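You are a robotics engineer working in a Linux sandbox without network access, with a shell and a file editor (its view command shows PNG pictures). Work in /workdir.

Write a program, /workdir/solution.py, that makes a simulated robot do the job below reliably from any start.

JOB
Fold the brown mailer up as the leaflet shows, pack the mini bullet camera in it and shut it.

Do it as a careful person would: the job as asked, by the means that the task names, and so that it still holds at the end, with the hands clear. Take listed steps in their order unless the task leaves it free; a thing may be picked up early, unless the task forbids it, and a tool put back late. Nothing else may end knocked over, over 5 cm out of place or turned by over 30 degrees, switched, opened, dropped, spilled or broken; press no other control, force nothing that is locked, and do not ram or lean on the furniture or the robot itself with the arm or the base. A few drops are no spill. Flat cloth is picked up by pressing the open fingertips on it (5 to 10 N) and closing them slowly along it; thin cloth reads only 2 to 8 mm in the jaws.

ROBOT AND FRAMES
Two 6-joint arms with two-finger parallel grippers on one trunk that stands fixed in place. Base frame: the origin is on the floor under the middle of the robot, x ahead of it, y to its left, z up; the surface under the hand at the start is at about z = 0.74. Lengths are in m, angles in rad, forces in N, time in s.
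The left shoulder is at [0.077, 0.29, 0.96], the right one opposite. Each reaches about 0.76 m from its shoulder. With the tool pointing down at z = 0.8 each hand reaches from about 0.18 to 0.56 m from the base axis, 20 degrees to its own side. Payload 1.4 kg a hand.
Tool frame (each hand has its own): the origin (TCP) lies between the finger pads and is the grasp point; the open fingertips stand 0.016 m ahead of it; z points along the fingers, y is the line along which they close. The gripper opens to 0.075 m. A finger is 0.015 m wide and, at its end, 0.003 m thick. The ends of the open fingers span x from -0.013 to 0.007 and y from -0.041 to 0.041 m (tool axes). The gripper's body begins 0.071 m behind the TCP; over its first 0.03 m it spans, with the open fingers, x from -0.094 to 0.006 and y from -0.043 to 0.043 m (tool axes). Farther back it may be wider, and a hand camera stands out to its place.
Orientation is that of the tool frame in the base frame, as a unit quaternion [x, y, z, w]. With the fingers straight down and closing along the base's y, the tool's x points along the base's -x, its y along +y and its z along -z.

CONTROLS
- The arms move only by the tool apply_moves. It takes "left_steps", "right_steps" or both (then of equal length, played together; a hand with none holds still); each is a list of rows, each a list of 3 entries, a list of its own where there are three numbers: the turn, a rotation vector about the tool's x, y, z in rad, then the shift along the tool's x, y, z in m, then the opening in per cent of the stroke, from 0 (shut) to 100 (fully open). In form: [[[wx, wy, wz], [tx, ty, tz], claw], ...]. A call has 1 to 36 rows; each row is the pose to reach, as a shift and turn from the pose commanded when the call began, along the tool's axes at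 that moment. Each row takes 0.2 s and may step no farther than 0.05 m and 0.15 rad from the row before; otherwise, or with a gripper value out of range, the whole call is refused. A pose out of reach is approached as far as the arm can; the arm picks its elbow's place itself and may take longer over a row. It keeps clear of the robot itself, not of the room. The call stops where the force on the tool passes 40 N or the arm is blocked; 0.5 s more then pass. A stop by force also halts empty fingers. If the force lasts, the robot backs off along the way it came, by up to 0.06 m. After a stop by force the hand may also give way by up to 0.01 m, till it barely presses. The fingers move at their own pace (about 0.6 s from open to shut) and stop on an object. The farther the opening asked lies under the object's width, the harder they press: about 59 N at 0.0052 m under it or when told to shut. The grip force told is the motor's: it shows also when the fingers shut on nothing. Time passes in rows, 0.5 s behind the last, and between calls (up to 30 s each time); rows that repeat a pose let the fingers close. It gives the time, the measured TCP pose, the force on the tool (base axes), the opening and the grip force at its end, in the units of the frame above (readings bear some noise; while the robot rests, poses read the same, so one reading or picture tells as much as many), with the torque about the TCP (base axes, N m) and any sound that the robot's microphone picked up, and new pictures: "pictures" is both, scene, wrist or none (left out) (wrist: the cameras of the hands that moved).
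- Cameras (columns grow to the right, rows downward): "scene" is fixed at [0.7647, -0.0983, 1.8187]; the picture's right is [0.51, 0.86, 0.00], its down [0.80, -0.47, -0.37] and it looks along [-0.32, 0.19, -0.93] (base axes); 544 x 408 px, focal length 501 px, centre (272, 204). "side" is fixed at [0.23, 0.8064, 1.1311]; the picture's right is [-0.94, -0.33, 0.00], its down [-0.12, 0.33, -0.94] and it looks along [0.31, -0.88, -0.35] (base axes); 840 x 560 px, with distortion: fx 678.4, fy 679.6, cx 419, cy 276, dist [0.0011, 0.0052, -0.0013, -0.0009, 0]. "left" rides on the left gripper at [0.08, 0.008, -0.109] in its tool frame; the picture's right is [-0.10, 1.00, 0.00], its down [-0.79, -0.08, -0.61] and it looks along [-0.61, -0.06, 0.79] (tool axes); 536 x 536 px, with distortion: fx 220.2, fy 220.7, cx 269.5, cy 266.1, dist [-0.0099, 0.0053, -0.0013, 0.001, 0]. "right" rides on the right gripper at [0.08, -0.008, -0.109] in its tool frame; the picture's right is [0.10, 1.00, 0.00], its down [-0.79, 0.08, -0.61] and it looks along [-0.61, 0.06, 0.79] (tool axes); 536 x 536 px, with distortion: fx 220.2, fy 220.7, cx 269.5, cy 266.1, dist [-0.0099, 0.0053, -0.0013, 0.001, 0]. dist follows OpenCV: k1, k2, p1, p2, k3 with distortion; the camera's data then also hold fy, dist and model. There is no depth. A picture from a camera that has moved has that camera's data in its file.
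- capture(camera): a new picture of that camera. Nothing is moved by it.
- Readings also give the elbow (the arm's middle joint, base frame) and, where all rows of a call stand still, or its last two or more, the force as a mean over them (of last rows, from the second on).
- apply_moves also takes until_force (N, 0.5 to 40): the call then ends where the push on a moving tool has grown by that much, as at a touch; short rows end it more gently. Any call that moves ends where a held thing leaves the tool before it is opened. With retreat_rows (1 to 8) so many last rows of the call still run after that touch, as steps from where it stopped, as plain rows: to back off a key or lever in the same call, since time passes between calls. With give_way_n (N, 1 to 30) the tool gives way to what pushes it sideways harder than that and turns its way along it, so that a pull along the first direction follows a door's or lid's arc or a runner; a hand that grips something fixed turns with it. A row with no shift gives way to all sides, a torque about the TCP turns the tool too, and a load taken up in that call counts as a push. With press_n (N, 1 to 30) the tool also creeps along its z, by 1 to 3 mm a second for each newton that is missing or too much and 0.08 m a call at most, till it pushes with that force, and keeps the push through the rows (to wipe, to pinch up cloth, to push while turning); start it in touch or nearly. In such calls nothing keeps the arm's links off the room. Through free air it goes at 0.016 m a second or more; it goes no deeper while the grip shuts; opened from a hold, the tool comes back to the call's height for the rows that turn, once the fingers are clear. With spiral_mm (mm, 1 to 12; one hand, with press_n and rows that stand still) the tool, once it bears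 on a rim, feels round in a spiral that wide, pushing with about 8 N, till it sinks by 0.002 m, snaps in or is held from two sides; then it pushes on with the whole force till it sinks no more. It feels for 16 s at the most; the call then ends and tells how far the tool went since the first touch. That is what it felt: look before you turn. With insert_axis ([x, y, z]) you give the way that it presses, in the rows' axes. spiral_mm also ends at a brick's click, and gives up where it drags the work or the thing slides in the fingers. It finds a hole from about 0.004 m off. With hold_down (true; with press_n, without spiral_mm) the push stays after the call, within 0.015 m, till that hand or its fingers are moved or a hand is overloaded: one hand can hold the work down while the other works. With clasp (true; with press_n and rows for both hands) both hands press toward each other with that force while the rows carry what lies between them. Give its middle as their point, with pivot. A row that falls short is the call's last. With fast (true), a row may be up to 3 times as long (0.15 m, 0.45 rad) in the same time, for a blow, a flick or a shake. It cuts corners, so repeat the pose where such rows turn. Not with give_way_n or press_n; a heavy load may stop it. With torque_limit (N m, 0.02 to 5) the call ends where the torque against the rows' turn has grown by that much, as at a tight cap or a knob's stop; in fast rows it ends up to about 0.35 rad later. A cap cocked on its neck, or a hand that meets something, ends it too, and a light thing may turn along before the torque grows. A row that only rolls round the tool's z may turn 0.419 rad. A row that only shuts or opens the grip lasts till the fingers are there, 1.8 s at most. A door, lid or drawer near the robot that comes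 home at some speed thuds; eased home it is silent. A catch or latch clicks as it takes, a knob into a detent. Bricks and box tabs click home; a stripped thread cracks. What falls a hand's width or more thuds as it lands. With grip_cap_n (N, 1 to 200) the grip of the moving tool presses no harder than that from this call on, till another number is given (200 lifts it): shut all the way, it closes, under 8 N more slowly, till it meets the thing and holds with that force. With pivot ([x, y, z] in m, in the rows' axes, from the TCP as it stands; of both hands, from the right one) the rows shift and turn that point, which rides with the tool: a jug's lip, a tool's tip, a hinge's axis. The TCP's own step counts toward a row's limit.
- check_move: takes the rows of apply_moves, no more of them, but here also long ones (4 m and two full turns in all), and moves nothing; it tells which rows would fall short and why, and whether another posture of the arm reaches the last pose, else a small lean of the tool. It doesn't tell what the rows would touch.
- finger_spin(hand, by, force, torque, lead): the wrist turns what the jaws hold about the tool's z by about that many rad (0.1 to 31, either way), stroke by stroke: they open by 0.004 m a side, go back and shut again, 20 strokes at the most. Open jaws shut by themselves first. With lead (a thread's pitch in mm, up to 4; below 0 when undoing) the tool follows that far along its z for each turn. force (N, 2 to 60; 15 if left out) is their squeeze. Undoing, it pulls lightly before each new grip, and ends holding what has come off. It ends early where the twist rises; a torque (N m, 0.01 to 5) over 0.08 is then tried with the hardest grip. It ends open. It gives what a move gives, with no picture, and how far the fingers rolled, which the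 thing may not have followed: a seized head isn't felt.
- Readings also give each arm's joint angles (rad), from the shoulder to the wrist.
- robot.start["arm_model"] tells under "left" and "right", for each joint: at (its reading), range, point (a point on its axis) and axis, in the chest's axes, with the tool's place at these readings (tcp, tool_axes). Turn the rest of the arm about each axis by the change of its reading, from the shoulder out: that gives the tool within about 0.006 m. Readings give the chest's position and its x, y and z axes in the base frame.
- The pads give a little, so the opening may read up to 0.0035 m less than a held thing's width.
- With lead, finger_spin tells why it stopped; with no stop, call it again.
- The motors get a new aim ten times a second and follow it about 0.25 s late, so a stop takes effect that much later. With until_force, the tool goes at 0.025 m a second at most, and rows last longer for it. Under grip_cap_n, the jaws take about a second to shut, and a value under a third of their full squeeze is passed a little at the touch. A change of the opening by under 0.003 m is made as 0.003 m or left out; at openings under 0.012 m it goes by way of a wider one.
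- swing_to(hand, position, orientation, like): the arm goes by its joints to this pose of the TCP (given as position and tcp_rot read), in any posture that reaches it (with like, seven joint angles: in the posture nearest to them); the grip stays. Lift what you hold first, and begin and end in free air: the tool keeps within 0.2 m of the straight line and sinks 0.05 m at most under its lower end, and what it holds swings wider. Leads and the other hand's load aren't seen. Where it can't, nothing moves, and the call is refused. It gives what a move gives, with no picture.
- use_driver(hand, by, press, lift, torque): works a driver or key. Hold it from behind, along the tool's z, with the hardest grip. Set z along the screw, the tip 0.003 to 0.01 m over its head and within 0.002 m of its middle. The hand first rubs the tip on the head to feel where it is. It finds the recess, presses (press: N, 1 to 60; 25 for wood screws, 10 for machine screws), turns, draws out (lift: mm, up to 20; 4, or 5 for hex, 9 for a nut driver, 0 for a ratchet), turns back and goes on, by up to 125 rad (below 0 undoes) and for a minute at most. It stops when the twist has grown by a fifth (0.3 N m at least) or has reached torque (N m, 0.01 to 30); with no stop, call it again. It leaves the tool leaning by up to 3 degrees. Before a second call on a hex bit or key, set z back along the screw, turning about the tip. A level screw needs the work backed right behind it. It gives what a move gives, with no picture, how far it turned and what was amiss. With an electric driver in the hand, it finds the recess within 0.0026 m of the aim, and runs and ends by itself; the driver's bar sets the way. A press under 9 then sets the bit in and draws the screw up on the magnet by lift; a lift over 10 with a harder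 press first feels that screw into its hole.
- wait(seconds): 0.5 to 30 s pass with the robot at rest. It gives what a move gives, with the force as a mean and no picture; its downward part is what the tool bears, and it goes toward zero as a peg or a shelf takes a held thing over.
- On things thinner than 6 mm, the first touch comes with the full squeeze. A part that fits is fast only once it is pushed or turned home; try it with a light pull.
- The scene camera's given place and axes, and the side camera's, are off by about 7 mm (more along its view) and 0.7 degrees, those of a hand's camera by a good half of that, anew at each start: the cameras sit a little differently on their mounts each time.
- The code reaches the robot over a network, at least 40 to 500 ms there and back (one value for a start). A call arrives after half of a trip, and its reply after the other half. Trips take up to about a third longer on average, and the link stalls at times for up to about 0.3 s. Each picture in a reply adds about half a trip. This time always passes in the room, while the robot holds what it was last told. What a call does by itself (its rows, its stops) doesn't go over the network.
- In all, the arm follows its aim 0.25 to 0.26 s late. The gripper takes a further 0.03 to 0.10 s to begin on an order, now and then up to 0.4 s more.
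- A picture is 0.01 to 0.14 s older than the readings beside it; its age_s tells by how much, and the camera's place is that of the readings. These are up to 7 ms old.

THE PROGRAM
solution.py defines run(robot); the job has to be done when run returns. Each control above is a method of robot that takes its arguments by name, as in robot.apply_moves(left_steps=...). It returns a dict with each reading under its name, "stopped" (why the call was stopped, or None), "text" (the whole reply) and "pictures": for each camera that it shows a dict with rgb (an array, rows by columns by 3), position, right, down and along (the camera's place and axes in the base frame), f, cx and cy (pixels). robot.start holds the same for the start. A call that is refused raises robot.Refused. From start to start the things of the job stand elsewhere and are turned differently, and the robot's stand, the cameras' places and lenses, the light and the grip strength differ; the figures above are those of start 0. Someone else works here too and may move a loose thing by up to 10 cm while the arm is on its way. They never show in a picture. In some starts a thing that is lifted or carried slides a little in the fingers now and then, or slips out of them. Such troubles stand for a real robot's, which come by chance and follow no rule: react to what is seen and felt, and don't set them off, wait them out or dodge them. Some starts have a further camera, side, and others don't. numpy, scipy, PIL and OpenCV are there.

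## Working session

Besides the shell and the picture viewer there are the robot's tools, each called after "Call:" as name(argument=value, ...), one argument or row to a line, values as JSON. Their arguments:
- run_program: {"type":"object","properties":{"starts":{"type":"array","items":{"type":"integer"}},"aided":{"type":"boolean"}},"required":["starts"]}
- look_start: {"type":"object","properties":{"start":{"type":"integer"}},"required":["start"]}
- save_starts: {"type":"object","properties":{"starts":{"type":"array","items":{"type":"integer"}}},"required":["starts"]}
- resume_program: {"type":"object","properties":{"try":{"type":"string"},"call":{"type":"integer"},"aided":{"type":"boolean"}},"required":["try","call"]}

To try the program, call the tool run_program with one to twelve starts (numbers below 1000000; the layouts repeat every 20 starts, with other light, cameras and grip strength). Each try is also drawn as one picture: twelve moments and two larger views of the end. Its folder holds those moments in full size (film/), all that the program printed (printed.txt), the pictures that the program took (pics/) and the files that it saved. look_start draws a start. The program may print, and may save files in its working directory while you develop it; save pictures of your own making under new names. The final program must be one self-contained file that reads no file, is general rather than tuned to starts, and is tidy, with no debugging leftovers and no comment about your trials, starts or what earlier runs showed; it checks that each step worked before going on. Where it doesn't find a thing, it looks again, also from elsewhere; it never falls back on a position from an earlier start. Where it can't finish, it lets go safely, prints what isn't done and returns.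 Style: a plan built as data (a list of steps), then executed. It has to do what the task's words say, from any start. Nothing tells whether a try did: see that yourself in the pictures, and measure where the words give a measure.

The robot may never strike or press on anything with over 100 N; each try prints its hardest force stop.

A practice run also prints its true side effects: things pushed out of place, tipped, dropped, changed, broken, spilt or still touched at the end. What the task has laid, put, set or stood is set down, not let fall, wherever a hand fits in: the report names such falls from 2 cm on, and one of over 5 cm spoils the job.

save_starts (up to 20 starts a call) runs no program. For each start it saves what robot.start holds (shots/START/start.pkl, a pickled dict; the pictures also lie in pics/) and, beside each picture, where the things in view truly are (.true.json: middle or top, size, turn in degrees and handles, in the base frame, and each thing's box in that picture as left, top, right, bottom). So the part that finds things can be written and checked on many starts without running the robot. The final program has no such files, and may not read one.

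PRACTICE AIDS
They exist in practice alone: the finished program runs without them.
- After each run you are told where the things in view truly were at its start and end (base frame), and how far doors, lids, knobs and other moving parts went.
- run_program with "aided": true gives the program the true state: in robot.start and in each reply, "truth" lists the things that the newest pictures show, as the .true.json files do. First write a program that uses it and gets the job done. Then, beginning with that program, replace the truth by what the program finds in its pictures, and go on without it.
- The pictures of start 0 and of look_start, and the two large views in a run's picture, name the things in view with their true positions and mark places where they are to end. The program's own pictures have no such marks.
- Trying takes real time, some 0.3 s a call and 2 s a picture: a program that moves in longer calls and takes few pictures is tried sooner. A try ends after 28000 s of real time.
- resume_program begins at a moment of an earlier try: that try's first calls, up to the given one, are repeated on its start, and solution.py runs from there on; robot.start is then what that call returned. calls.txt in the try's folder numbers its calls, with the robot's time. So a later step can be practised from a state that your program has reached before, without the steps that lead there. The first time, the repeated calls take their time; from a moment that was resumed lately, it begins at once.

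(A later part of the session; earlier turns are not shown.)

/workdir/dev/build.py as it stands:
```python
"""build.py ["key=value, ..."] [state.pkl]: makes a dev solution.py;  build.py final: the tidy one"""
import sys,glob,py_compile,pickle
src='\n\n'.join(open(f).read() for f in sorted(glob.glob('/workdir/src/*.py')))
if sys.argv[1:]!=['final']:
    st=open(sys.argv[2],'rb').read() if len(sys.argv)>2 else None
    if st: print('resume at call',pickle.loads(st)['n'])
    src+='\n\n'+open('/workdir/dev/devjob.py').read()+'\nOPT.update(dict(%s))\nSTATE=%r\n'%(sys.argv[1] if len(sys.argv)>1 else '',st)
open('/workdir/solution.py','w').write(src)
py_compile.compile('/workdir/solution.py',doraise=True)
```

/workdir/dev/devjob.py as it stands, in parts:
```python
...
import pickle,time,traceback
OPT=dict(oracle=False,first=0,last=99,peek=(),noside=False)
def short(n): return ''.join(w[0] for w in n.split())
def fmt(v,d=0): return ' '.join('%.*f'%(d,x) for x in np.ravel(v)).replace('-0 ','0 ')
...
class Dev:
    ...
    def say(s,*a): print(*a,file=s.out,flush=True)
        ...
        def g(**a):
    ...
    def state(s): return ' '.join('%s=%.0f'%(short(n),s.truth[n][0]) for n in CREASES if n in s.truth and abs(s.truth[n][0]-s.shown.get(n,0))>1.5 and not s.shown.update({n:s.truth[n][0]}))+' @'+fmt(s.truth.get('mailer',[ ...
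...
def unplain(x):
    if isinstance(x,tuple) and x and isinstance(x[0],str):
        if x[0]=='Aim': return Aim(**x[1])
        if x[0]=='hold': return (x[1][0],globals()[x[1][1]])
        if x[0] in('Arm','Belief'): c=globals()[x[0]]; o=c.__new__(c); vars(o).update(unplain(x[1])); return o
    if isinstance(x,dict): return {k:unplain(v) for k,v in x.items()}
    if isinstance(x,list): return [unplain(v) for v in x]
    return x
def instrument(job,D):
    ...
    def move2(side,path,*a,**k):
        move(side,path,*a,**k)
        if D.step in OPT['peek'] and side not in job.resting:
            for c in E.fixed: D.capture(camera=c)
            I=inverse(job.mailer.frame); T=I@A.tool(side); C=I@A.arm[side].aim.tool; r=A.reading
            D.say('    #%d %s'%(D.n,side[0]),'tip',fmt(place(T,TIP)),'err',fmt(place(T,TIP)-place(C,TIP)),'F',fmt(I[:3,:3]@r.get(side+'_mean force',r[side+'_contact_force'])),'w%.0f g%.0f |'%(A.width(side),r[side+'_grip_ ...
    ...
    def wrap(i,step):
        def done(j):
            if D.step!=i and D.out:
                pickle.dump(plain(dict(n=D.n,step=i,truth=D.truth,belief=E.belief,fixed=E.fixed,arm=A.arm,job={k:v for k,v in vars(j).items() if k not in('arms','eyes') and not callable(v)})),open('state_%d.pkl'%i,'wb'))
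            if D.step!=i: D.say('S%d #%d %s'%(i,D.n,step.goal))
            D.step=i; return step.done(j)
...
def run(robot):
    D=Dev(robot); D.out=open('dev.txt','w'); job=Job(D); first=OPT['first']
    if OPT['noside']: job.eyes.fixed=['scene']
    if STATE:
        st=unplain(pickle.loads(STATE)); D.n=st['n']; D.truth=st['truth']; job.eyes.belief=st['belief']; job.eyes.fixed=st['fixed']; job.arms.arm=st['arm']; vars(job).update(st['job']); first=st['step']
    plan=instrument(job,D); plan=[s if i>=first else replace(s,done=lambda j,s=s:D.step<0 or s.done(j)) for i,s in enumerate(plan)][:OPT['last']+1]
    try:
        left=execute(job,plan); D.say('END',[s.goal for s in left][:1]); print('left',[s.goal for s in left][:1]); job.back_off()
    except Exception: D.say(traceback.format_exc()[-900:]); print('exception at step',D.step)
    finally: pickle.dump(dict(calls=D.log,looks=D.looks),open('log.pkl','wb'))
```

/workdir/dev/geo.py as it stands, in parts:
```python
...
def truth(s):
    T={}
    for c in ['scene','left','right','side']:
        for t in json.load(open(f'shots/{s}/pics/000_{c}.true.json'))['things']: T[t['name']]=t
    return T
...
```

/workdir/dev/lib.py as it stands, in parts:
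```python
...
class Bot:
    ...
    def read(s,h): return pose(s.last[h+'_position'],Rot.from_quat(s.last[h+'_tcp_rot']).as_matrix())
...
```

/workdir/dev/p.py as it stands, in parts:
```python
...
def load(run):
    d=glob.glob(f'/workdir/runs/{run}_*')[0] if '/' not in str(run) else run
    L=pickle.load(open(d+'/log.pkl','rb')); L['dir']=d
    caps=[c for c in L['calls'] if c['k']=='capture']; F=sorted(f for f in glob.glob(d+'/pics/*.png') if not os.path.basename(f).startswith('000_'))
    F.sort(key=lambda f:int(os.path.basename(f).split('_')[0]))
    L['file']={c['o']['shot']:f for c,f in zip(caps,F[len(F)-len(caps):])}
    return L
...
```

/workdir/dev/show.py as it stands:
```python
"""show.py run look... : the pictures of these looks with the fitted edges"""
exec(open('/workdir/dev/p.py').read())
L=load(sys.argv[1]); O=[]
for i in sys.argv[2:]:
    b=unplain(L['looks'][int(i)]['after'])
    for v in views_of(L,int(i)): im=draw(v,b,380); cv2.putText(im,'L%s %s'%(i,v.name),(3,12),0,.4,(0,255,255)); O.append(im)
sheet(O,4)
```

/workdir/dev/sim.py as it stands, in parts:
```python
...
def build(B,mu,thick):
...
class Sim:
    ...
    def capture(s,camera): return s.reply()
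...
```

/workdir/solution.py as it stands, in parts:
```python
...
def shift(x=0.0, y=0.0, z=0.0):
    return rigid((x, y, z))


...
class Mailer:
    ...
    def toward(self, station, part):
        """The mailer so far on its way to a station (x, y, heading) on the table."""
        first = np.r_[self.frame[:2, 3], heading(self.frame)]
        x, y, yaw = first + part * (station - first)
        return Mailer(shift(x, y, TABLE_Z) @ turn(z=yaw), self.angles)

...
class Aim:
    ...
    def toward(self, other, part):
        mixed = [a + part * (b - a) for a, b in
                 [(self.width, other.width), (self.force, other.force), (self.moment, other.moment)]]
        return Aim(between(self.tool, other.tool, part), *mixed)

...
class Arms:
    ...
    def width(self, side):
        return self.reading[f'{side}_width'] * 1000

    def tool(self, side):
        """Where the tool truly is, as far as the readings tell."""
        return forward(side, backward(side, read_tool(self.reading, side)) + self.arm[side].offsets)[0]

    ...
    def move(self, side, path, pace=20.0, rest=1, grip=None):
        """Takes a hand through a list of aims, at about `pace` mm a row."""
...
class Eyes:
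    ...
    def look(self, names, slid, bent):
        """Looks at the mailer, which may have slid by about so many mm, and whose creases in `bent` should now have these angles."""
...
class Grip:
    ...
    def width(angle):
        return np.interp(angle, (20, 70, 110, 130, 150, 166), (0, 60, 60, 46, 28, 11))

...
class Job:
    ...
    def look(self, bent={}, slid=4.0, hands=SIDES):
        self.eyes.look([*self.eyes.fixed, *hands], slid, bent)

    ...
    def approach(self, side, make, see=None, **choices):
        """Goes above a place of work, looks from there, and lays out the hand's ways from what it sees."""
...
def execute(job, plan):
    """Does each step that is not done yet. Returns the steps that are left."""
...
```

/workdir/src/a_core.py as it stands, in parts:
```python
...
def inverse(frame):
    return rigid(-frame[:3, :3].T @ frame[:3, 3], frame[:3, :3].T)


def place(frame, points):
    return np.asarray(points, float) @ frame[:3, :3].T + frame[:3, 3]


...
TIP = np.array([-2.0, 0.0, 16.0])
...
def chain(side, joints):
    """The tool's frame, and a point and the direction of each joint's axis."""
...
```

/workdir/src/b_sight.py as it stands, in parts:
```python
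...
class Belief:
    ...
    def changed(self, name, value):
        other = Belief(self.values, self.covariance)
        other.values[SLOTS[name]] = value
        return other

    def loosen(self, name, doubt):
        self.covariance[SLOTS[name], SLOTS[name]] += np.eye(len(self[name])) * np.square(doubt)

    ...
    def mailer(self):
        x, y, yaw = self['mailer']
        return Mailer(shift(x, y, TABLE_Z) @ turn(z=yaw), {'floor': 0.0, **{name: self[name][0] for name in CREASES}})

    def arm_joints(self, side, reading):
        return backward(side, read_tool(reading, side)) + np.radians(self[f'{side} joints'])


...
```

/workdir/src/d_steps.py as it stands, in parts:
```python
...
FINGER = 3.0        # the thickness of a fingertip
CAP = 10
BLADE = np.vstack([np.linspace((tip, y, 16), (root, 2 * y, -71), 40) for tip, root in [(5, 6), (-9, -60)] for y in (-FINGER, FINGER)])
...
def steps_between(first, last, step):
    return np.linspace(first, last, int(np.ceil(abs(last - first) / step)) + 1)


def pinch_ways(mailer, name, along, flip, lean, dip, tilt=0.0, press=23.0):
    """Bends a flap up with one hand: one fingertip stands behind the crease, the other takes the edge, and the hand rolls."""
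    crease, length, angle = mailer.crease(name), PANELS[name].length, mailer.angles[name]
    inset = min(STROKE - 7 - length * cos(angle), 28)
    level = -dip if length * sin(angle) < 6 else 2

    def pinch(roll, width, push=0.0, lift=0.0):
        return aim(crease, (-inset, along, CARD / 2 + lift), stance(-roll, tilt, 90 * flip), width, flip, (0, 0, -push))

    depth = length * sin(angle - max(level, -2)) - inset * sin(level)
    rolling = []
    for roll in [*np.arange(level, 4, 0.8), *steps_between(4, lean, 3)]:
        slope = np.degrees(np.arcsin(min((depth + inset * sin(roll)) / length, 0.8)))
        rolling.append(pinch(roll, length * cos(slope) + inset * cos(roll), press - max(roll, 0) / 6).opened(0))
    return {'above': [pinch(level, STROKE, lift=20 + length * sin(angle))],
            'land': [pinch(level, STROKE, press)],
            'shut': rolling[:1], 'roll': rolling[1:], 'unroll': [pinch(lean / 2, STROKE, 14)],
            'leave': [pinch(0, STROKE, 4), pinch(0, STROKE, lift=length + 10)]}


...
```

View /workdir/dev/m.png

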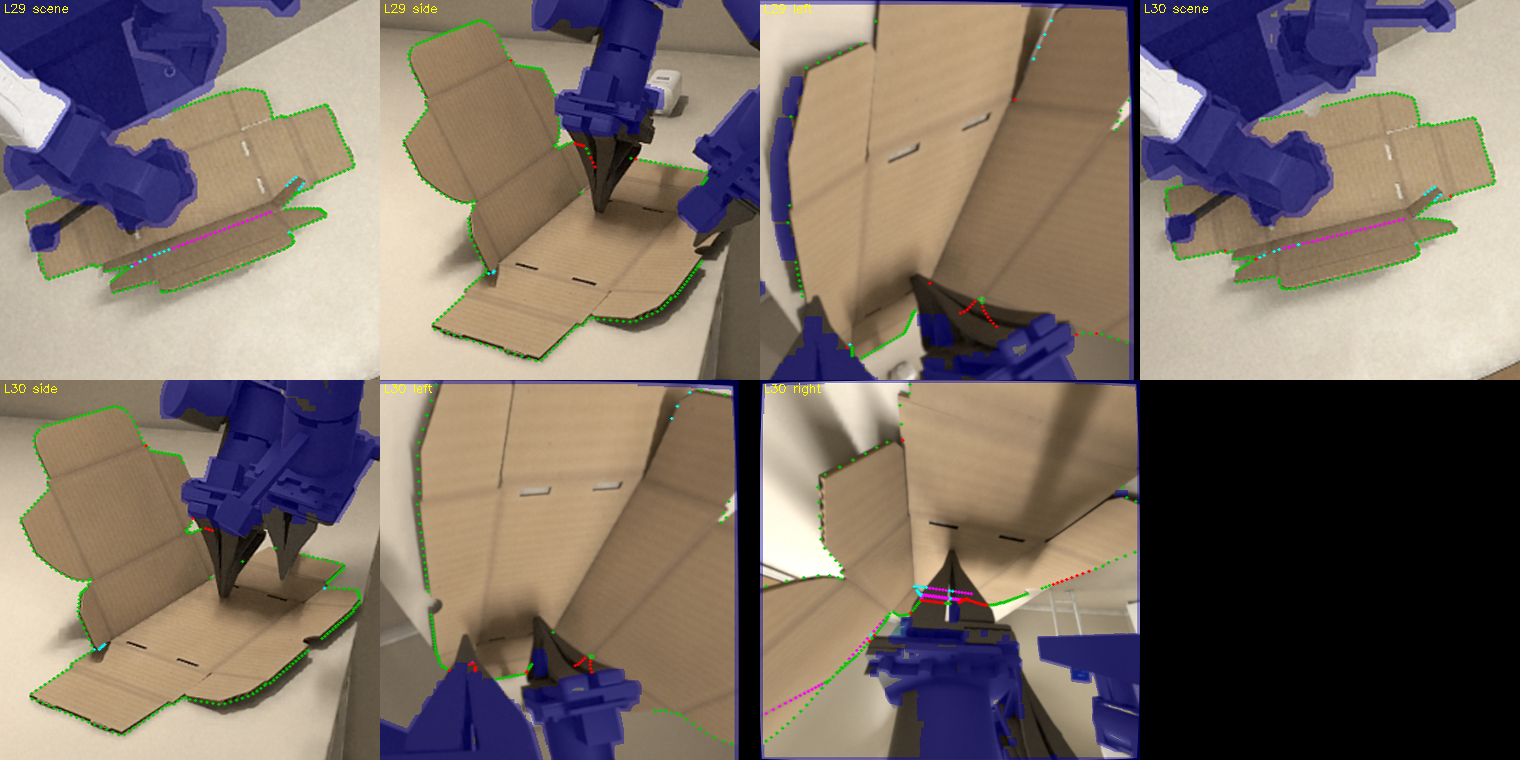

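```bash
cd /workdir && cat > dev/calls.py <<'E'
"""calls.py run first last: the readings of these calls, in the mailer's frame as last believed"""
exec(open('/workdir/dev/p.py').read())
L=load(sys.argv[1]); a,z=int(sys.argv[2]),int(sys.argv[3])
for c in L['calls']:
    if a<=c['n']<=z and c['k']!='capture':
        b=unplain([l for l in L['looks'] if l['n']<c['n']][-1]['after']); I=inverse(b.mailer.frame); o=c['o']
        h='left' if 'left_steps' in c['a'] or c['a'].get('hand')=='left' else 'right'; T=I@chain(h,b.arm_joints(h,o))[0]; w=o[h+'_width']*1e3
        print('#%d'%c['n'],h[0],c['k'][:2],'rows',len(c['a'].get(h+'_steps',[])),'tips',fmt(place(T,TIP+(0,w/2,0)),1),'/',fmt(place(T,TIP-(0,w/2,0)),1),'w%.1f g%.0f'%(w,o[h+'_grip_force']),'F',fmt(I[:3,:3]@o[h+'_contact_force']),o['stopped'] or '')
E
python3 dev/calls.py 057 33 79; python3 dev/calls.py 057 143 220
```

```text
#34 l ap rows 1 tips 77.8 146.6 16.7 / 77.5 71.6 22.1 w75.1 g0 F -2 0 1 
#35 l ap rows 1 tips 77.2 146.0 8.3 / 77.0 71.1 13.9 w75.1 g0 F 1 1 2 
#36 l ap rows 2 tips 73.5 146.7 2.9 / 73.8 71.8 7.8 w75.1 g0 F -2 1 -0 
#37 l ap rows 5 tips 72.4 147.3 0.5 / 72.6 72.4 4.9 w75.1 g0 F -2 1 7 
#38 l ap rows 7 tips 71.2 151.2 -0.3 / 70.9 76.3 0.6 w74.9 g0 F -2 0 22 
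#39 l ap rows 4 tips 71.2 145.0 -0.5 / 71.1 78.6 0.5 w66.4 g10 F -2 0 25 
#40 l ap rows 23 tips 73.3 90.4 13.2 / 73.4 78.5 4.7 w14.6 g0 F 0 -2 12 
#41 l ap rows 4 tips 73.4 149.8 30.0 / 72.7 80.3 3.4 w74.5 g0 F -1 1 14 
#42 l ap rows 6 tips 77.2 147.6 59.5 / 77.3 72.5 59.3 w75.1 g0 F -1 0 -1 
#47 l ap rows 5 tips 75.1 146.2 16.8 / 75.1 71.2 21.7 w75.1 g0 F 0 0 1 
#51 l ap rows 1 tips 75.6 146.4 17.1 / 75.5 71.5 22.1 w75.1 g0 F -2 0 2 
#52 l ap rows 1 tips 76.9 147.4 5.8 / 77.0 72.4 10.7 w75.1 g0 F -1 0 1 
#53 l ap rows 2 tips 75.9 144.9 4.6 / 75.8 70.0 9.8 w75.1 g0 F 5 -1 -3 
#54 l ap rows 5 tips 76.8 144.4 0.3 / 76.6 69.5 5.7 w75.1 g0 F -3 0 7 
#55 l ap rows 7 tips 75.2 148.4 -0.7 / 74.5 73.9 0.7 w74.5 g0 F -1 -2 20 
#56 l ap rows 4 tips 75.0 144.2 -0.8 / 74.6 77.3 0.6 w67.0 g10 F -1 -1 23 
#57 l ap rows 23 tips 75.7 89.7 13.6 / 75.8 76.2 4.0 w16.6 g0 F 3 -2 11 
#58 l ap rows 4 tips 76.5 147.6 28.9 / 75.9 77.9 2.7 w74.5 g0 F 3 0 15 
#59 l ap rows 6 tips 75.9 147.3 59.7 / 76.0 72.2 59.4 w75.1 g0 F 0 0 -1 
#64 l ap rows 5 tips 77.8 146.6 18.3 / 77.6 71.7 23.4 w75.1 g0 F -1 1 2 
#68 l ap rows 1 tips 78.4 146.6 18.6 / 78.2 71.6 23.7 w75.1 g0 F 1 0 0 
#69 l ap rows 1 tips 77.7 146.8 6.0 / 77.5 71.8 11.2 w75.1 g0 F -3 1 2 
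#70 l ap rows 4 tips 77.1 147.0 0.0 / 77.0 72.1 5.1 w75.1 g0 F 0 0 6 
#71 l ap rows 7 tips 75.3 149.8 -0.9 / 74.4 75.5 0.8 w74.3 g0 F 0 -6 20 
#72 l ap rows 4 tips 74.8 144.3 -1.3 / 74.3 78.5 0.2 w65.9 g6 F -1 0 23 
#73 l ap rows 23 tips 74.8 112.1 24.3 / 74.5 85.4 3.0 w34.2 g0 F -2 2 15 
#74 l ap rows 4 tips 75.1 155.8 31.1 / 74.4 87.2 2.6 w74.3 g0 F 3 0 14 
#75 l ap rows 6 tips 78.5 148.4 59.4 / 78.4 73.5 59.2 w74.9 g0 F 0 -1 -2 
#144 l ap rows 1 tips -45.1 39.5 21.2 / -120.0 39.7 16.1 w75.1 g0 F 2 -2 -1 
#145 l ap rows 1 tips -46.0 39.6 11.8 / -120.9 39.6 6.5 w75.1 g0 F -2 2 2 
#146 l ap rows 2 tips -45.7 40.9 11.0 / -120.6 40.7 6.0 w75.1 g0 F -1 1 2 
#147 l ap rows 5 tips -46.7 41.4 3.0 / -121.7 41.4 -1.6 w75.1 g0 F 0 0 7 
#148 l ap rows 7 tips -53.3 42.2 -0.8 / -127.6 42.9 -2.9 w74.3 g0 F 5 0 22 
#149 l ap rows 4 tips -56.2 42.0 -1.3 / -118.1 42.5 -3.1 w61.9 g10 F 1 0 25 
#150 l ap rows 21 tips -55.8 39.5 1.3 / -87.8 39.6 22.3 w38.3 g0 F 1 -1 16 
#151 l ap rows 4 tips -57.0 39.6 1.2 / -127.2 39.0 25.2 w74.2 g0 F 2 -2 15 
#152 l ap rows 7 tips -44.0 39.7 67.2 / -118.5 39.5 67.2 w74.5 g0 F 0 1 -1 
#157 l ap rows 5 tips -46.0 42.0 28.9 / -120.4 42.0 31.6 w74.5 g0 F -3 2 0 
#161 l ap rows 1 tips -45.4 41.8 28.9 / -119.8 41.8 31.6 w74.5 g0 F 0 -1 0 
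#162 l ap rows 2 tips -44.5 40.9 11.7 / -118.9 40.8 14.3 w74.5 g0 F -1 0 1 
#163 l ap rows 5 tips -43.4 40.0 1.1 / -117.9 39.9 3.6 w74.5 g0 F -1 -1 5 
#164 l ap rows 7 tips -47.8 41.8 -1.7 / -122.2 42.0 2.1 w74.5 g0 F 1 -1 22 
#165 l ap rows 4 tips -46.7 40.6 -1.1 / -113.6 40.7 2.1 w67.0 g9 F -2 -1 24 
#166 l ap rows 14 tips -49.8 38.0 0.2 / -86.5 38.2 23.4 w43.4 g0 F -1 2 15 
#167 l ap rows 4 tips -51.1 37.6 0.5 / -122.0 37.6 23.4 w74.5 g0 F 1 -1 15 
#168 l ap rows 7 tips -45.3 39.7 63.2 / -120.4 39.9 63.6 w75.1 g0 F -1 -1 -2 
#173 l ap rows 5 tips -40.7 37.8 33.1 / -115.8 37.7 35.0 w75.1 g0 F -1 0 1 
#177 l ap rows 1 tips -40.3 37.8 33.3 / -115.4 37.7 35.2 w75.1 g0 F -1 0 1 
#178 l ap rows 2 tips -44.7 40.7 12.0 / -119.7 40.4 14.6 w75.1 g0 F 0 0 1 
#179 l ap rows 4 tips -43.9 40.9 0.8 / -118.8 40.7 3.4 w74.9 g0 F 0 -1 5 
#180 l ap rows 7 tips -46.8 42.1 -0.9 / -121.6 41.9 2.5 w74.9 g0 F -1 0 24 
#181 l ap rows 4 tips -47.1 41.3 -1.2 / -114.1 41.1 2.0 w67.0 g8 F -2 -1 24 
#182 l ap rows 14 tips -56.7 36.7 1.0 / -61.8 36.9 4.0 w5.9 g0 F 6 -1 12 
#183 l ap rows 4 tips -57.3 38.3 0.1 / -127.3 38.1 24.9 w74.3 g0 F 2 -1 15 
#184 l ap rows 7 tips -43.3 40.0 65.6 / -118.2 39.7 65.7 w74.9 g0 F 0 0 -1 
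#189 l ap rows 5 tips -40.3 39.2 33.8 / -115.2 38.8 35.4 w74.9 g0 F 0 -1 2 
#193 l ap rows 1 tips -41.3 39.9 31.6 / -116.2 39.4 33.8 w74.9 g0 F -4 1 1 
#194 l ap rows 2 tips -43.9 40.8 10.4 / -118.8 40.6 12.8 w74.9 g0 F -1 0 1 
#195 l ap rows 4 tips -43.8 41.0 0.6 / -118.6 40.7 3.3 w74.9 g0 F 0 0 4 
#196 l ap rows 7 tips -48.2 42.6 -1.9 / -123.0 42.4 1.7 w74.9 g0 F 1 -1 23 
#197 l ap rows 4 tips -49.8 42.1 -1.8 / -114.3 41.9 1.8 w64.6 g11 F 0 0 26 
#198 l ap rows 14 tips -59.0 36.3 0.1 / -59.0 36.3 0.1 w0.0 g8 F 3 0 13 
#199 l ap rows 4 tips -58.3 38.5 0.2 / -128.4 38.3 24.8 w74.3 g0 F 1 -3 15 
#200 l ap rows 7 tips -43.8 37.2 64.2 / -118.7 37.1 64.4 w74.9 g0 F 2 -1 -1 
#205 l ap rows 5 tips -42.8 37.9 32.8 / -117.7 38.4 35.1 w74.9 g0 F 0 0 1 
#209 l ap rows 1 tips -42.3 37.8 32.6 / -117.1 38.2 34.9 w74.9 g0 F 0 1 2 
#210 l ap rows 2 tips -44.5 39.0 12.9 / -119.4 39.4 15.5 w74.9 g0 F 0 -1 1 
#211 l ap rows 5 tips -44.1 38.7 0.8 / -118.9 38.9 3.2 w74.9 g0 F 0 -1 4 
#212 l ap rows 7 tips -48.4 40.6 -2.1 / -123.2 40.7 1.5 w74.9 g0 F 0 -1 24 
#213 l ap rows 4 tips -48.6 39.2 -1.0 / -112.9 39.5 2.1 w64.4 g12 F -3 -1 25 
#214 l ap rows 14 tips -52.0 37.8 0.4 / -97.1 38.0 30.5 w54.2 g9 F -4 0 18 
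#215 l ap rows 4 tips -53.7 37.9 0.6 / -124.2 37.7 24.5 w74.5 g0 F 1 -2 15 
#216 l ap rows 7 tips -42.5 36.4 64.6 / -117.6 36.7 64.7 w75.1 g0 F 0 0 -1 
```

```bash
cd /workdir && python3 - <<'E'
open('dev/build.py','w').write('''"""build.py ["key=value, ..."] [state.pkl] [experiment.py]: makes a dev solution.py;  build.py final: the tidy one"""
import sys,glob,py_compile,pickle
src='\\n\\n'.join(open(f).read() for f in sorted(glob.glob('/workdir/src/*.py')))
if sys.argv[1:]!=['final']:
    st=[open(a,'rb').read() for a in sys.argv[2:] if a.endswith('.pkl')]; st=st[0] if st else None
    if st: print('resume at call',pickle.loads(st)['n'])
    src+='\\n\\n'+open('/workdir/dev/devjob.py').read()+'\\nOPT.update(dict(%s))\\nSTATE=%r\\n'%(sys.argv[1] if len(sys.argv)>1 else '',st)
    src+=''.join(open(a).read() for a in sys.argv[2:] if a.endswith('.py'))
open('/workdir/solution.py','w').write(src)
py_compile.compile('/workdir/solution.py',doraise=True)
''')
p='dev/devjob.py'; s=open(p).read()
s=s.replace("        left=execute(job,plan); D.say(","        left=execute(job,plan)\n        if 'experiment' in globals(): experiment(job,D)\n        D.say(")
open(p,'w').write(s)
E
cat > dev/y1.py <<'E'
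def experiment(job,D):
    A=job.arms; side='left'; name='left back ear'
    def tips():
        T=inverse(job.mailer.frame)@A.tool(side); w=A.width(side); return fmt(place(T,TIP+(0,w/2,0))[1:],1)+' / '+fmt(place(T,TIP-(0,w/2,0))[1:],1)
    def wg(): return '%.1f/%.0f'%(A.width(side),A.reading[side+'_grip_force'])
    job.eyes.fixed=['scene']
    for dip,press,cap,step,split in [(4,23,10,.8,1),(4,23,10,.8,1),(4,23,10,.8,0),(4,23,10,.8,0),(4,23,10,.3,0),(4,23,10,.3,0),(4,23,10,.3,0),(6,23,10,.3,0),(6,23,10,.3,0),(4,27,14,.8,0),(4,27,14,.8,0),(4,27,14,.4,1),(4,18,10,.4,1),(4,18,10,.4,0),(2,23,10,.4,0),(2,23,10,.4,0)]:
        ways=job.approach(side,partial(pinch_ways,name=name,along=6,lean=12,dip=dip,press=press),tilt=(0,),flip=(-1,))
        higher=A.press(side,*ways['land']); o='dip%d P%d cap%d step%.1f: '%(dip,press,cap,step)+tips()
        ways={k:[replace(g,tool=shift(z=higher)@g.tool) for g in w] for k,w in ways.items()}
        A.move(side,ways['shut'],pace=100,rest=3,grip=cap); o+=' > '+tips()+' '+wg()
        first,last=ways['shut'][0],ways['roll'][-1]; n=int((12+dip)/step); path=[first.toward(last,(i+1)/n) for i in range(n)]
        m=int(2/step+.5) if split else n
        for i in range(0,n,m): A.move(side,path[i:i+m],rest=0); o+=' '+wg()
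        D.capture(camera='left'); D.say(o,'>',tips(),'ear %.0f'%D.truth[name][0])
        A.move(side,ways['unroll'],pace=30); A.move(side,ways['leave'],pace=30); job.look(slid=6,hands=['left'])
E
python3 dev/build.py "oracle=True,last=1" runs/057_start0/state_2.pkl dev/y1.py
```

```text
resume at call 93
```

Call:
resume_program(
  try="057_start0",
  call=26,
  aided=true,
)

```text
start 0: the program ran to its end; ended at 415 s after 269 calls; force stops 0; side effects: none; picture: runs/058_start0/film.png
truly, at the start (base frame, m): brown mailer middle [0.401, 0.1, 0.741], turned -80.0 degrees; mini bullet camera middle [0.537, -0.235, 0.761], turned 145.0 degrees; brown mailer inside top [0.405, 0.101, 0.743], turned -80.0 degrees; brown mailer front wall middle [0.319, 0.086, 0.741], turned to 0.0 degrees (shut 90.0, open 0.0); brown mailer left front ear middle [0.301, 0.199, 0.741], turned to -0.0 degrees (shut 90.0, open 0.0); brown mailer left outer wall middle [0.38, 0.221, 0.741], turned to -0.0 degrees (shut 90.0, open 0.0); brown mailer right front ear middle [0.339, -0.025, 0.741], turned to -0.0 degrees (shut 90.0, open 0.0); brown mailer left wall top middle [0.375, 0.253, 0.741], turned to 0.0 degrees (shut 90.0, open 0.0); brown mailer back wall middle [0.483, 0.114, 0.741], turned to -0.0 degrees (shut 90.0, open 0.0); brown mailer left inner wall middle [0.369, 0.284, 0.741], turned to 0.0 degrees (shut 90.0, open 0.0); brown mailer right outer wall middle [0.421, -0.02, 0.741], turned to -0.0 degrees (shut 90.0, open 0.0); brown mailer left back ear middle [0.462, 0.226, 0.741], turned to 0.0 degrees (shut 90.0, open 0.0); brown mailer right wall top middle [0.427, -0.052, 0.741], turned to 0.0 degrees (shut 90.0, open 0.0); brown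 mailer right back ear middle [0.5, 0.002, 0.741], turned to 0.0 degrees (shut 90.0, open 0.0); brown mailer right inner wall middle [0.432, -0.084, 0.741], turned to 0.0 degrees (shut 90.0, open 0.0); brown mailer lid middle [0.563, 0.128, 0.741], turned to -0.0 degrees (shut 90.0, open 0.0)
truly, at the end (base frame, m): brown mailer middle [0.4, 0.103, 0.742], turned -81.0 degrees; mini bullet camera middle [0.409, -0.417, 0.761], turned 0.0 degrees; brown mailer inside top [0.404, 0.103, 0.743], turned -81.0 degrees; brown mailer left inner wall middle [0.371, 0.287, 0.742], turned to -0.0 degrees (shut 90.0, open 0.0); brown mailer left wall top middle [0.376, 0.256, 0.742], turned to -0.0 degrees (shut 90.0, open 0.0); brown mailer left outer wall middle [0.381, 0.224, 0.742], turned to 0.0 degrees (shut 90.0, open 0.0); brown mailer left front ear middle [0.301, 0.202, 0.742], turned to 0.0 degrees (shut 90.0, open 0.0); brown mailer left back ear middle [0.463, 0.227, 0.746], turned to 11.0 degrees (shut 90.0, open 0.0); brown mailer left lid wing middle [0.547, 0.23, 0.742], turned to 0.1 degrees (shut 90.0, open 0.0); brown mailer front wall middle [0.318, 0.09, 0.742], turned to -0.0 degrees (shut 90.0, open 0.0); brown mailer back wall middle [0.482, 0.116, 0.742], turned to -0.0 degrees (shut 90.0, open 0.0); brown mailer lid middle [0.562, 0.128, 0.742], turned to 0.0 degrees (shut 90.0, open 0.0); brown mailer right inner wall middle [0.429, -0.082, 0.742], turned to 0.0 degrees (shut 90.0, open 0.0); brown mailer right front ear middle [0.337, -0.022, 0.742], turned to 0.0 degrees (shut 90.0, open 0.0); brown mailer tuck flap middle [0.639, 0.14, 0.742], turned to -0.0 degrees (shut 90.0, open 0.0); brown mailer right outer wall middle [0.419, -0.018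, 0.742], turned to 0.0 degrees (shut 90.0, open 0.0)
truly, parts that move: brown mailer front wall turns from 90 (shut) to 0 (open) degrees: 0 at the start, 0 to 0 on the way, -0 at the end; brown mailer left front ear turns from 90 (shut) to 0 (open) degrees: -0 at the start, -0 to -0 on the way, 0 at the end; brown mailer left outer wall turns from 90 (shut) to 0 (open) degrees: -0 at the start, -0 to 0.1 on the way, 0 at the end; brown mailer right front ear turns from 90 (shut) to 0 (open) degrees: -0 at the start, -0 to -0 on the way, 0 at the end; brown mailer left wall top turns from 90 (shut) to 0 (open) degrees: 0 at the start, 0 to 0 on the way, -0 at the end; brown mailer back wall turns from 90 (shut) to 0 (open) degrees: -0 at the start, -0 to -0 on the way, -0 at the end; brown mailer left inner wall turns from 90 (shut) to 0 (open) degrees: 0 at the start, 0 to 0 on the way, -0 at the end; brown mailer right outer wall turns from 90 (shut) to 0 (open) degrees: -0 at the start, -0 to -0 on the way, 0 at the end
left []
```

```bash
cd /workdir; ls runs | tail -3; cat runs/058_start0/dev.txt | cut -c1-220
```

```text
056_start0
057_start0
058_start0
  L0 #97 sl q0.87 3s |  @401 100 10 | d 10 0 -0 lbe+32 
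  L1 #101 sl q0.95 0s |  @401 100 10 | d 10 0 -0  
dip4 P23 cap10 step0.8: 148.1 -1.6 / 73.7 0.1 > 143.6 -2.2 / 75.9 -0.5 67.7/13 67.5/13 67.3/12 67.3/12 67.1/10 66.8/9 66.6/8 66.4/6 > 137.5 14.4 / 72.5 0.8 ear 19
  L2 #119 sl q0.94 0s | lbe=3 @400 103 10 | d 10 0 -0  
  L3 #123 sl q0.96 0s |  @400 103 10 | d 10 0 -0  
dip4 P23 cap10 step0.8: 148.6 -2.1 / 74.1 -0.3 > 143.3 -2.2 / 76.2 -0.3 67.1/10 67.0/10 66.4/7 64.1/11 63.9/9 63.5/8 60.7/8 60.5/8 > 136.3 13.9 / 77.3 0.7 ear 28
  L4 #140 sl q0.94 0s | lbe=9 @400 105 10 | d 9 -1 -0 lbe-6 
  L5 #143 sl q0.96 0s |  @400 105 10 | d 9 -1 -0  
dip4 P23 cap10 step0.8: 145.9 2.7 / 71.1 -0.4 > 138.8 2.1 / 71.0 -0.4 67.9/13 64.1/8 > 135.6 13.5 / 72.8 0.3 ear 27
  L6 #154 sl q0.94 0s |  @400 105 10 | d 9 0 -0  
  L7 #157 sl q0.96 0s |  @400 105 10 | d 9 0 -0  
dip4 P23 cap10 step0.8: 145.7 2.5 / 70.8 -0.5 > 139.2 1.9 / 72.1 -0.8 67.1/14 63.4/9 > 135.5 13.2 / 73.5 0.1 ear 25
  L8 #168 sl q0.94 0s |  @400 104 9 | d 9 0 1  
  L9 #171 sl q0.96 0s |  @400 104 9 | d 9 0 1  
dip4 P23 cap10 step0.3: 146.0 2.5 / 71.2 -0.6 > 138.9 1.6 / 70.7 -1.0 68.2/13 64.3/8 > 135.0 13.7 / 72.2 0.1 ear 28
  L10 #183 sl q0.94 0s | lbe=11 @400 104 9 | d 9 0 1 liw+3 
  L11 #186 sl q0.96 0s |  @400 104 9 | d 9 0 1 liw+3 
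dip4 P23 cap10 step0.3: 145.6 1.4 / 70.7 -1.8 > 139.5 1.8 / 72.1 -1.0 67.5/13 65.0/9 > 136.0 12.8 / 72.4 -0.4 ear 25
  L12 #198 sl q0.94 0s |  @400 104 9 | d 9 0 1 liw+4 
  L13 #201 sl q0.96 0s |  @400 104 9 | d 9 0 1 liw+4 
dip4 P23 cap10 step0.3: 146.1 2.4 / 71.5 -1.0 > 139.2 1.3 / 71.5 -1.1 67.7/13 63.7/8 > 135.6 12.9 / 73.3 -0.3 ear 25
  L14 #213 sl q0.94 0s |  @400 104 9 | d 9 0 1 liw+4 
  L15 #216 sl q0.96 0s |  @400 104 9 | d 9 0 1 liw+4 
dip6 P23 cap10 step0.3: 145.2 1.4 / 70.6 -1.6 > 139.1 1.7 / 72.4 -1.0 66.8/12 63.2/9 > 135.4 12.7 / 73.5 -0.3 ear 25
  L16 #228 sl q0.94 0s |  @400 104 9 | d 9 0 1 liw+5 
  L17 #231 sl q0.96 0s |  @400 104 9 | d 9 0 1 liw+5 
dip6 P23 cap10 step0.3: 145.4 1.5 / 70.5 -1.4 > 139.2 1.3 / 70.5 -0.9 68.8/12 67.3/10 > 136.1 13.0 / 70.2 -0.4 ear 25
  L18 #243 sl q0.94 0s |  @400 104 9 | d 9 0 1 liw+5 
  L19 #247 sl q0.96 0s |  @400 104 9 | d 9 0 1  
dip4 P27 cap14 step0.8: 147.2 0.7 / 72.4 -2.7 > 140.3 0.2 / 72.4 -2.3 67.9/13 66.2/13 > 136.1 12.7 / 71.3 -1.3 ear 26
  L20 #258 sl q0.95 0s |  @400 104 9 | d 9 0 1  
  L21 #261 sl q0.96 0s |  @400 104 9 | d 9 0 1 liw+3 
dip4 P27 cap14 step0.8: 147.7 1.5 / 73.3 -2.2 > 139.9 0.8 / 73.3 -2.0 66.6/16 65.3/9 > 136.3 12.4 / 72.4 -1.1 ear 26
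  L22 #273 sl q0.94 0s |  @400 104 9 | d 8 0 1 liw+4 
  L23 #276 sl q0.96 0s |  @400 104 9 | d 9 0 1 liw+4 
dip4 P27 cap14 step0.4: 146.6 1.6 / 71.8 -2.0 > 139.8 0.6 / 71.4 -1.9 68.4/15 68.2/14 68.0/13 68.0/13 67.7/11 67.7/11 67.3/10 67.0/17 66.8/15 > 135.9 12.8 / 70.5 -1.0 ear 26
  L24 #294 sl q0.94 0s |  @400 104 9 | d 8 0 1 liw+5 
  L25 #297 sl q0.96 0s |  @400 104 9 | d 8 0 1 lwt-3 liw+5 
dip4 P18 cap10 step0.4: 145.0 2.0 / 70.2 -1.1 > 139.5 1.4 / 71.3 -1.2 68.2/9 68.2/9 68.0/9 67.9/8 67.9/7 65.9/8 65.9/7 62.8/7 62.6/6 > 135.7 12.5 / 74.5 -0.6 ear 25
  L26 #315 sl q0.94 0s |  @400 104 9 | d 8 0 1 liw+5 
  L27 #319 sl q0.96 0s |  @400 104 9 | d 8 0 1  
dip4 P18 cap10 step0.4: 144.5 1.5 / 70.0 -1.4 > 139.2 1.0 / 69.5 -1.2 69.7/8 56.5/8 > 135.1 12.4 / 80.1 -0.5 ear 25
  L28 #331 sl q0.94 0s |  @400 103 9 | d 8 0 0 liw+3 
  L29 #334 sl q0.96 0s |  @400 103 9 | d 8 0 0 liw+4 
dip2 P23 cap10 step0.4: 146.5 1.0 / 72.3 -2.4 > 139.5 0.5 / 71.8 -1.9 67.7/14 66.2/7 > 136.0 12.2 / 71.1 -1.2 ear 25
  L30 #345 sl q0.94 0s |  @400 103 9 | d 8 0 0 liw+4 
  L31 #348 sl q0.96 0s |  @400 103 9 | d 8 0 0 liw+5 
dip2 P23 cap10 step0.4: 146.5 0.7 / 71.7 -2.3 > 139.5 -0.0 / 71.9 -2.1 67.7/11 63.9/8 > 136.0 11.6 / 73.5 -1.5 ear 25
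  L32 #359 sl q0.93 0s |  @400 103 9 | d 8 0 0 liw+5 
END []
```

```bash
cd /workdir && sed -i "s/open('state_%d.pkl'%i,'wb')/open('state_%d_%d.pkl'%(i,D.n),'wb')/" dev/devjob.py
cat > dev/y1.py <<'E'
def experiment(job,D):
    A=job.arms; side='left'; name='left back ear'
    def tips():
        T=inverse(job.mailer.frame)@A.tool(side); w=A.width(side); return fmt(place(T,TIP+(0,w/2,0))[1:],1)+' / '+fmt(place(T,TIP-(0,w/2,0))[1:],1)
    def wg(): return '%.1f/%.0f'%(A.width(side),A.reading[side+'_grip_force'])
    job.eyes.fixed=['scene']; job.look(slid=40); job.eyes.fixed=[]; say=D.say; D.say=lambda *a:None
    for dip,press,cap,step,split in [(4,23,10,.8,0)]*4+[(4,23,10,.3,0)]*4+[(4,27,14,.8,0)]*4+[(4,27,14,.3,0)]*4+[(6,27,14,.4,0)]*4+[(2,27,14,.3,0)]*3:
        ways=job.approach(side,partial(pinch_ways,name=name,along=6,lean=5,dip=dip,press=press),tilt=(0,),flip=(-1,))
        higher=A.press(side,*ways['land']); o='dip%d P%d cap%d step%.1f: '%(dip,press,cap,step)+tips()
        ways={k:[replace(g,tool=shift(z=higher)@g.tool) for g in w] for k,w in ways.items()}
        A.move(side,ways['shut'],pace=100,rest=3,grip=cap); o+=' > '+tips()+' '+wg()
        first,last=ways['shut'][0],ways['roll'][-1]; n=int((5+dip)/step); path=[first.toward(last,(i+1)/n) for i in range(n)]
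        A.move(side,path,rest=2); o+=' '+wg()
        D.capture(camera='left'); say(o,'>',tips(),'ear %.0f'%D.truth[name][0],'@',fmt(D.truth['mailer']))
        A.move(side,ways['unroll'],pace=30); A.move(side,ways['leave'],pace=30); job.eyes.belief.loosen('mailer',(6,6,3)); job.eyes.belief=job.eyes.belief.changed(name,0)
E
python3 dev/build.py "oracle=True,last=1" runs/057_start0/state_2.pkl dev/y1.py
```

```text
resume at call 93
```

Call:
resume_program(
  try="057_start0",
  call=26,
  aided=true,
)

```text
start 0: the program ran to its end; ended at 481 s after 284 calls; force stops 0; side effects: none; picture: runs/059_start0/film.png
truly, at the start (base frame, m): brown mailer middle [0.401, 0.1, 0.741], turned -80.0 degrees; mini bullet camera middle [0.537, -0.235, 0.761], turned 145.0 degrees; brown mailer inside top [0.405, 0.101, 0.743], turned -80.0 degrees; brown mailer front wall middle [0.319, 0.086, 0.741], turned to 0.0 degrees (shut 90.0, open 0.0); brown mailer left front ear middle [0.301, 0.199, 0.741], turned to -0.0 degrees (shut 90.0, open 0.0); brown mailer left outer wall middle [0.38, 0.221, 0.741], turned to -0.0 degrees (shut 90.0, open 0.0); brown mailer right front ear middle [0.339, -0.025, 0.741], turned to -0.0 degrees (shut 90.0, open 0.0); brown mailer left wall top middle [0.375, 0.253, 0.741], turned to 0.0 degrees (shut 90.0, open 0.0); brown mailer back wall middle [0.483, 0.114, 0.741], turned to -0.0 degrees (shut 90.0, open 0.0); brown mailer left inner wall middle [0.369, 0.284, 0.741], turned to 0.0 degrees (shut 90.0, open 0.0); brown mailer right outer wall middle [0.421, -0.02, 0.741], turned to -0.0 degrees (shut 90.0, open 0.0); brown mailer left back ear middle [0.462, 0.226, 0.741], turned to 0.0 degrees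 (shut 90.0, open 0.0); brown mailer right wall top middle [0.427, -0.052, 0.741], turned to 0.0 degrees (shut 90.0, open 0.0); brown mailer right back ear middle [0.5, 0.002, 0.741], turned to 0.0 degrees (shut 90.0, open 0.0); brown mailer right inner wall middle [0.432, -0.084, 0.741], turned to 0.0 degrees (shut 90.0, open 0.0); brown mailer lid middle [0.563, 0.128, 0.741], turned to -0.0 degrees (shut 90.0, open 0.0)
truly, at the end (base frame, m): brown mailer middle [0.393, 0.149, 0.742], turned -80.0 degrees; mini bullet camera middle [0.409, -0.417, 0.761], turned 0.0 degrees; brown mailer inside top [0.397, 0.15, 0.743], turned -80.0 degrees; brown mailer left wall top middle [0.365, 0.301, 0.742], turned to -0.0 degrees (shut 90.0, open 0.0); brown mailer left inner wall middle [0.359, 0.333, 0.742], turned to -0.0 degrees (shut 90.0, open 0.0); brown mailer left outer wall middle [0.37, 0.269, 0.742], turned to 0.0 degrees (shut 90.0, open 0.0); brown mailer left front ear middle [0.292, 0.246, 0.742], turned to 0.0 degrees (shut 90.0, open 0.0); brown mailer left back ear middle [0.452, 0.275, 0.742], turned to 0.2 degrees (shut 90.0, open 0.0); brown mailer front wall middle [0.311, 0.134, 0.742], turned to -0.0 degrees (shut 90.0, open 0.0); brown mailer left lid wing middle [0.536, 0.28, 0.742], turned to 0.1 degrees (shut 90.0, open 0.0); brown mailer back wall middle [0.474, 0.164, 0.741], turned to -0.0 degrees (shut 90.0, open 0.0); brown mailer lid middle [0.554, 0.179, 0.742], turned to 0.0 degrees (shut 90.0, open 0.0); brown mailer right front ear middle [0.333, 0.023, 0.742], turned to 0.1 degrees (shut 90.0, open 0.0); brown mailer right outer wall middle [0.415, 0.028, 0.742], turned to 0.0 degrees (shut 90.0, open 0.0); brown mailer right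 back ear middle [0.493, 0.052, 0.742], turned to 0.0 degrees (shut 90.0, open 0.0); brown mailer tuck flap middle [0.631, 0.193, 0.742], turned to 0.0 degrees (shut 90.0, open 0.0)
truly, parts that move: brown mailer front wall turns from 90 (shut) to 0 (open) degrees: 0 at the start, 0 to 0 on the way, -0 at the end; brown mailer left front ear turns from 90 (shut) to 0 (open) degrees: -0 at the start, -0 to -0 on the way, 0 at the end; brown mailer left outer wall turns from 90 (shut) to 0 (open) degrees: -0 at the start, -0 to -0 on the way, 0 at the end; brown mailer right front ear turns from 90 (shut) to 0 (open) degrees: -0 at the start, -0 to 0.1 on the way, 0.1 at the end; brown mailer left wall top turns from 90 (shut) to 0 (open) degrees: 0 at the start, 0 to 0 on the way, -0 at the end; brown mailer back wall turns from 90 (shut) to 0 (open) degrees: -0 at the start, -0 to -0 on the way, -0 at the end; brown mailer left inner wall turns from 90 (shut) to 0 (open) degrees: 0 at the start, 0 to 0 on the way, -0 at the end; brown mailer right outer wall turns from 90 (shut) to 0 (open) degrees: -0 at the start, -0 to -0 on the way, 0 at the end
left []
```

```bash
cd /workdir; cat runs/059_start0/dev.txt | cut -c1-220
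```

```text
  L0 #96 slr q0.91 5s |  @401 100 10 | d 10 1 -0 lbe+32 
dip4 P23 cap10 step0.8: 148.3 -1.5 / 74.0 0.1 > 145.1 -1.7 / 76.3 -0.1 68.9/10 68.6/8 > 141.9 6.2 / 73.6 0.5 ear 8 @ 400 103 10
dip4 P23 cap10 step0.8: 148.1 -1.4 / 74.1 0.2 > 143.1 -2.2 / 78.0 -0.6 65.2/21 64.8/10 > 141.0 6.3 / 76.4 0.3 ear 9 @ 400 106 10
dip4 P23 cap10 step0.8: 149.5 -1.4 / 75.0 0.1 > 143.8 -1.5 / 77.9 0.1 65.9/14 65.3/12 > 140.4 6.1 / 75.3 0.4 ear 9 @ 400 108 10
dip4 P23 cap10 step0.8: 147.6 -1.4 / 73.1 0.3 > 142.8 -1.6 / 76.8 0.1 66.1/14 65.5/11 > 140.0 6.1 / 74.8 0.3 ear 9 @ 399 110 10
dip4 P23 cap10 step0.3: 147.3 -1.7 / 73.1 -0.1 > 142.5 -1.7 / 75.2 -0.2 67.3/14 67.0/11 > 139.6 6.3 / 72.9 0.2 ear 9 @ 399 112 10
dip4 P23 cap10 step0.3: 148.5 -2.0 / 74.2 -0.4 > 143.3 -1.9 / 76.3 -0.4 67.1/12 66.8/10 > 140.5 5.6 / 73.9 0.2 ear 8 @ 398 114 10
dip4 P23 cap10 step0.3: 148.1 -1.9 / 73.9 -0.4 > 143.3 -2.3 / 76.3 -0.7 67.0/13 66.4/10 > 139.9 5.6 / 73.8 -0.3 ear 9 @ 398 116 10
dip4 P23 cap10 step0.3: 148.1 -2.2 / 74.1 -0.7 > 143.4 -2.2 / 76.3 -0.6 67.1/14 66.6/12 > 140.1 5.2 / 73.7 -0.2 ear 8 @ 397 118 10
dip4 P27 cap14 step0.8: 148.6 -3.0 / 74.6 -1.5 > 144.0 -3.1 / 76.7 -1.7 67.3/12 67.0/9 > 140.7 5.4 / 73.9 -0.3 ear 9 @ 397 120 10
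dip4 P27 cap14 step0.8: 147.8 -2.4 / 73.3 -1.0 > 143.4 -2.6 / 75.5 -1.2 67.9/11 67.1/17 > 139.7 5.3 / 72.9 -0.6 ear 9 @ 397 122 10
dip4 P27 cap14 step0.8: 148.7 -3.6 / 74.4 -2.1 > 143.3 -3.0 / 76.1 -1.4 67.3/11 67.0/8 > 140.1 4.7 / 73.3 -1.0 ear 9 @ 396 124 10
dip4 P27 cap14 step0.8: 148.9 -3.6 / 74.4 -2.3 > 143.0 -2.9 / 76.2 -1.4 66.8/15 66.2/12 > 140.2 4.7 / 74.2 -0.8 ear 8 @ 396 126 10
dip4 P27 cap14 step0.3: 148.3 -3.3 / 73.8 -1.9 > 143.9 -3.8 / 76.0 -2.4 67.9/13 67.3/11 > 139.9 5.0 / 72.9 -1.1 ear 9 @ 396 128 10
dip4 P27 cap14 step0.3: 148.6 -3.4 / 74.3 -2.0 > 144.0 -3.1 / 76.2 -1.6 67.9/13 67.3/9 > 140.6 4.6 / 73.5 -1.4 ear 9 @ 395 130 10
dip4 P27 cap14 step0.3: 150.4 -3.6 / 75.9 -2.3 > 144.1 -3.0 / 78.2 -1.6 65.9/12 65.5/10 > 140.9 4.3 / 75.6 -1.1 ear 8 @ 395 133 10
dip4 P27 cap14 step0.3: 148.4 -3.2 / 74.5 -1.7 > 144.1 -3.0 / 77.0 -1.6 67.1/12 66.6/10 > 140.6 4.0 / 74.2 -1.3 ear 8 @ 395 135 10
dip6 P27 cap14 step0.4: 148.3 -3.0 / 74.4 -0.7 > 145.3 -3.4 / 80.4 -2.0 65.0/10 64.3/14 > 141.3 5.5 / 77.4 -1.0 ear 10 @ 394 138 10
dip6 P27 cap14 step0.4: 149.4 -3.1 / 75.1 -0.9 > 144.8 -3.1 / 80.5 -1.5 64.4/10 63.9/16 > 141.4 4.7 / 77.8 -1.2 ear 9 @ 394 141 10
dip6 P27 cap14 step0.4: 149.0 -2.8 / 74.8 -0.2 > 144.6 -3.0 / 81.4 -1.3 63.2/10 62.5/14 > 140.6 5.7 / 78.5 -1.0 ear 10 @ 394 144 10
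dip6 P27 cap14 step0.4: 147.8 -3.2 / 73.7 -0.3 > 144.5 -3.4 / 80.6 -1.9 63.9/14 63.5/11 > 140.7 4.5 / 77.5 -1.4 ear 9 @ 393 146 10
dip2 P27 cap14 step0.3: 148.9 -3.9 / 74.0 -2.6 > 141.6 -4.2 / 73.9 -2.9 67.7/16 67.1/15 > 140.1 4.1 / 73.2 -1.5 ear 9 @ 393 147 10
dip2 P27 cap14 step0.3: 148.7 -3.4 / 73.8 -2.2 > 141.4 -3.4 / 73.7 -2.0 67.7/10 67.0/16 > 140.0 3.3 / 73.2 -1.6 ear 8 @ 393 148 10
dip2 P27 cap14 step0.3: 147.7 -4.1 / 72.8 -2.9 > 141.1 -4.4 / 74.0 -3.1 67.1/12 66.8/10 > 139.4 3.3 / 72.8 -1.8 ear 8 @ 393 149 10
```

```bash
cd /workdir && python3 - <<'E'
p='src/d_steps.py'; s=open(p).read()
s=s.replace("for roll in [*np.arange(level, 4, 0.8), *steps_between(4, lean, 3)]:","for roll in steps_between(level, lean, 0.6):")
s=s.replace("tilt=0.0, press=23.0):","tilt=0.0, press=27.0):").replace("CAP = 10","CAP = 14")
open(p,'w').write(s)
p='dev/devjob.py'; s=open(p).read()
s=s.replace("""        move(side,path,*a,**k)
        if D.step in OPT['peek'] and side not in job.resting:
            for c in E.fixed: D.capture(camera=c)""","""        if D.step in OPT['peek'] and len(path)>OPT['split']:
            n=OPT['split']
            for i in range(0,len(path),n): move2(side,path[i:i+n],*a,**{**k,**({'rest':0} if i+n<len(path) else {})})
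            return
        move(side,path,*a,**k)
        if D.step in OPT['peek'] and k.get('pace')!=45:
            for c in OPT['cams']: D.capture(camera=side if c=='hand' else c)""")
s=s.replace("peek=(),","peek=(),split=99,cams=('side',),")
open(p,'w').write(s)
E
python3 dev/build.py "oracle=True,last=5,peek=(2,5),split=9"
```

```text
(no output)
```

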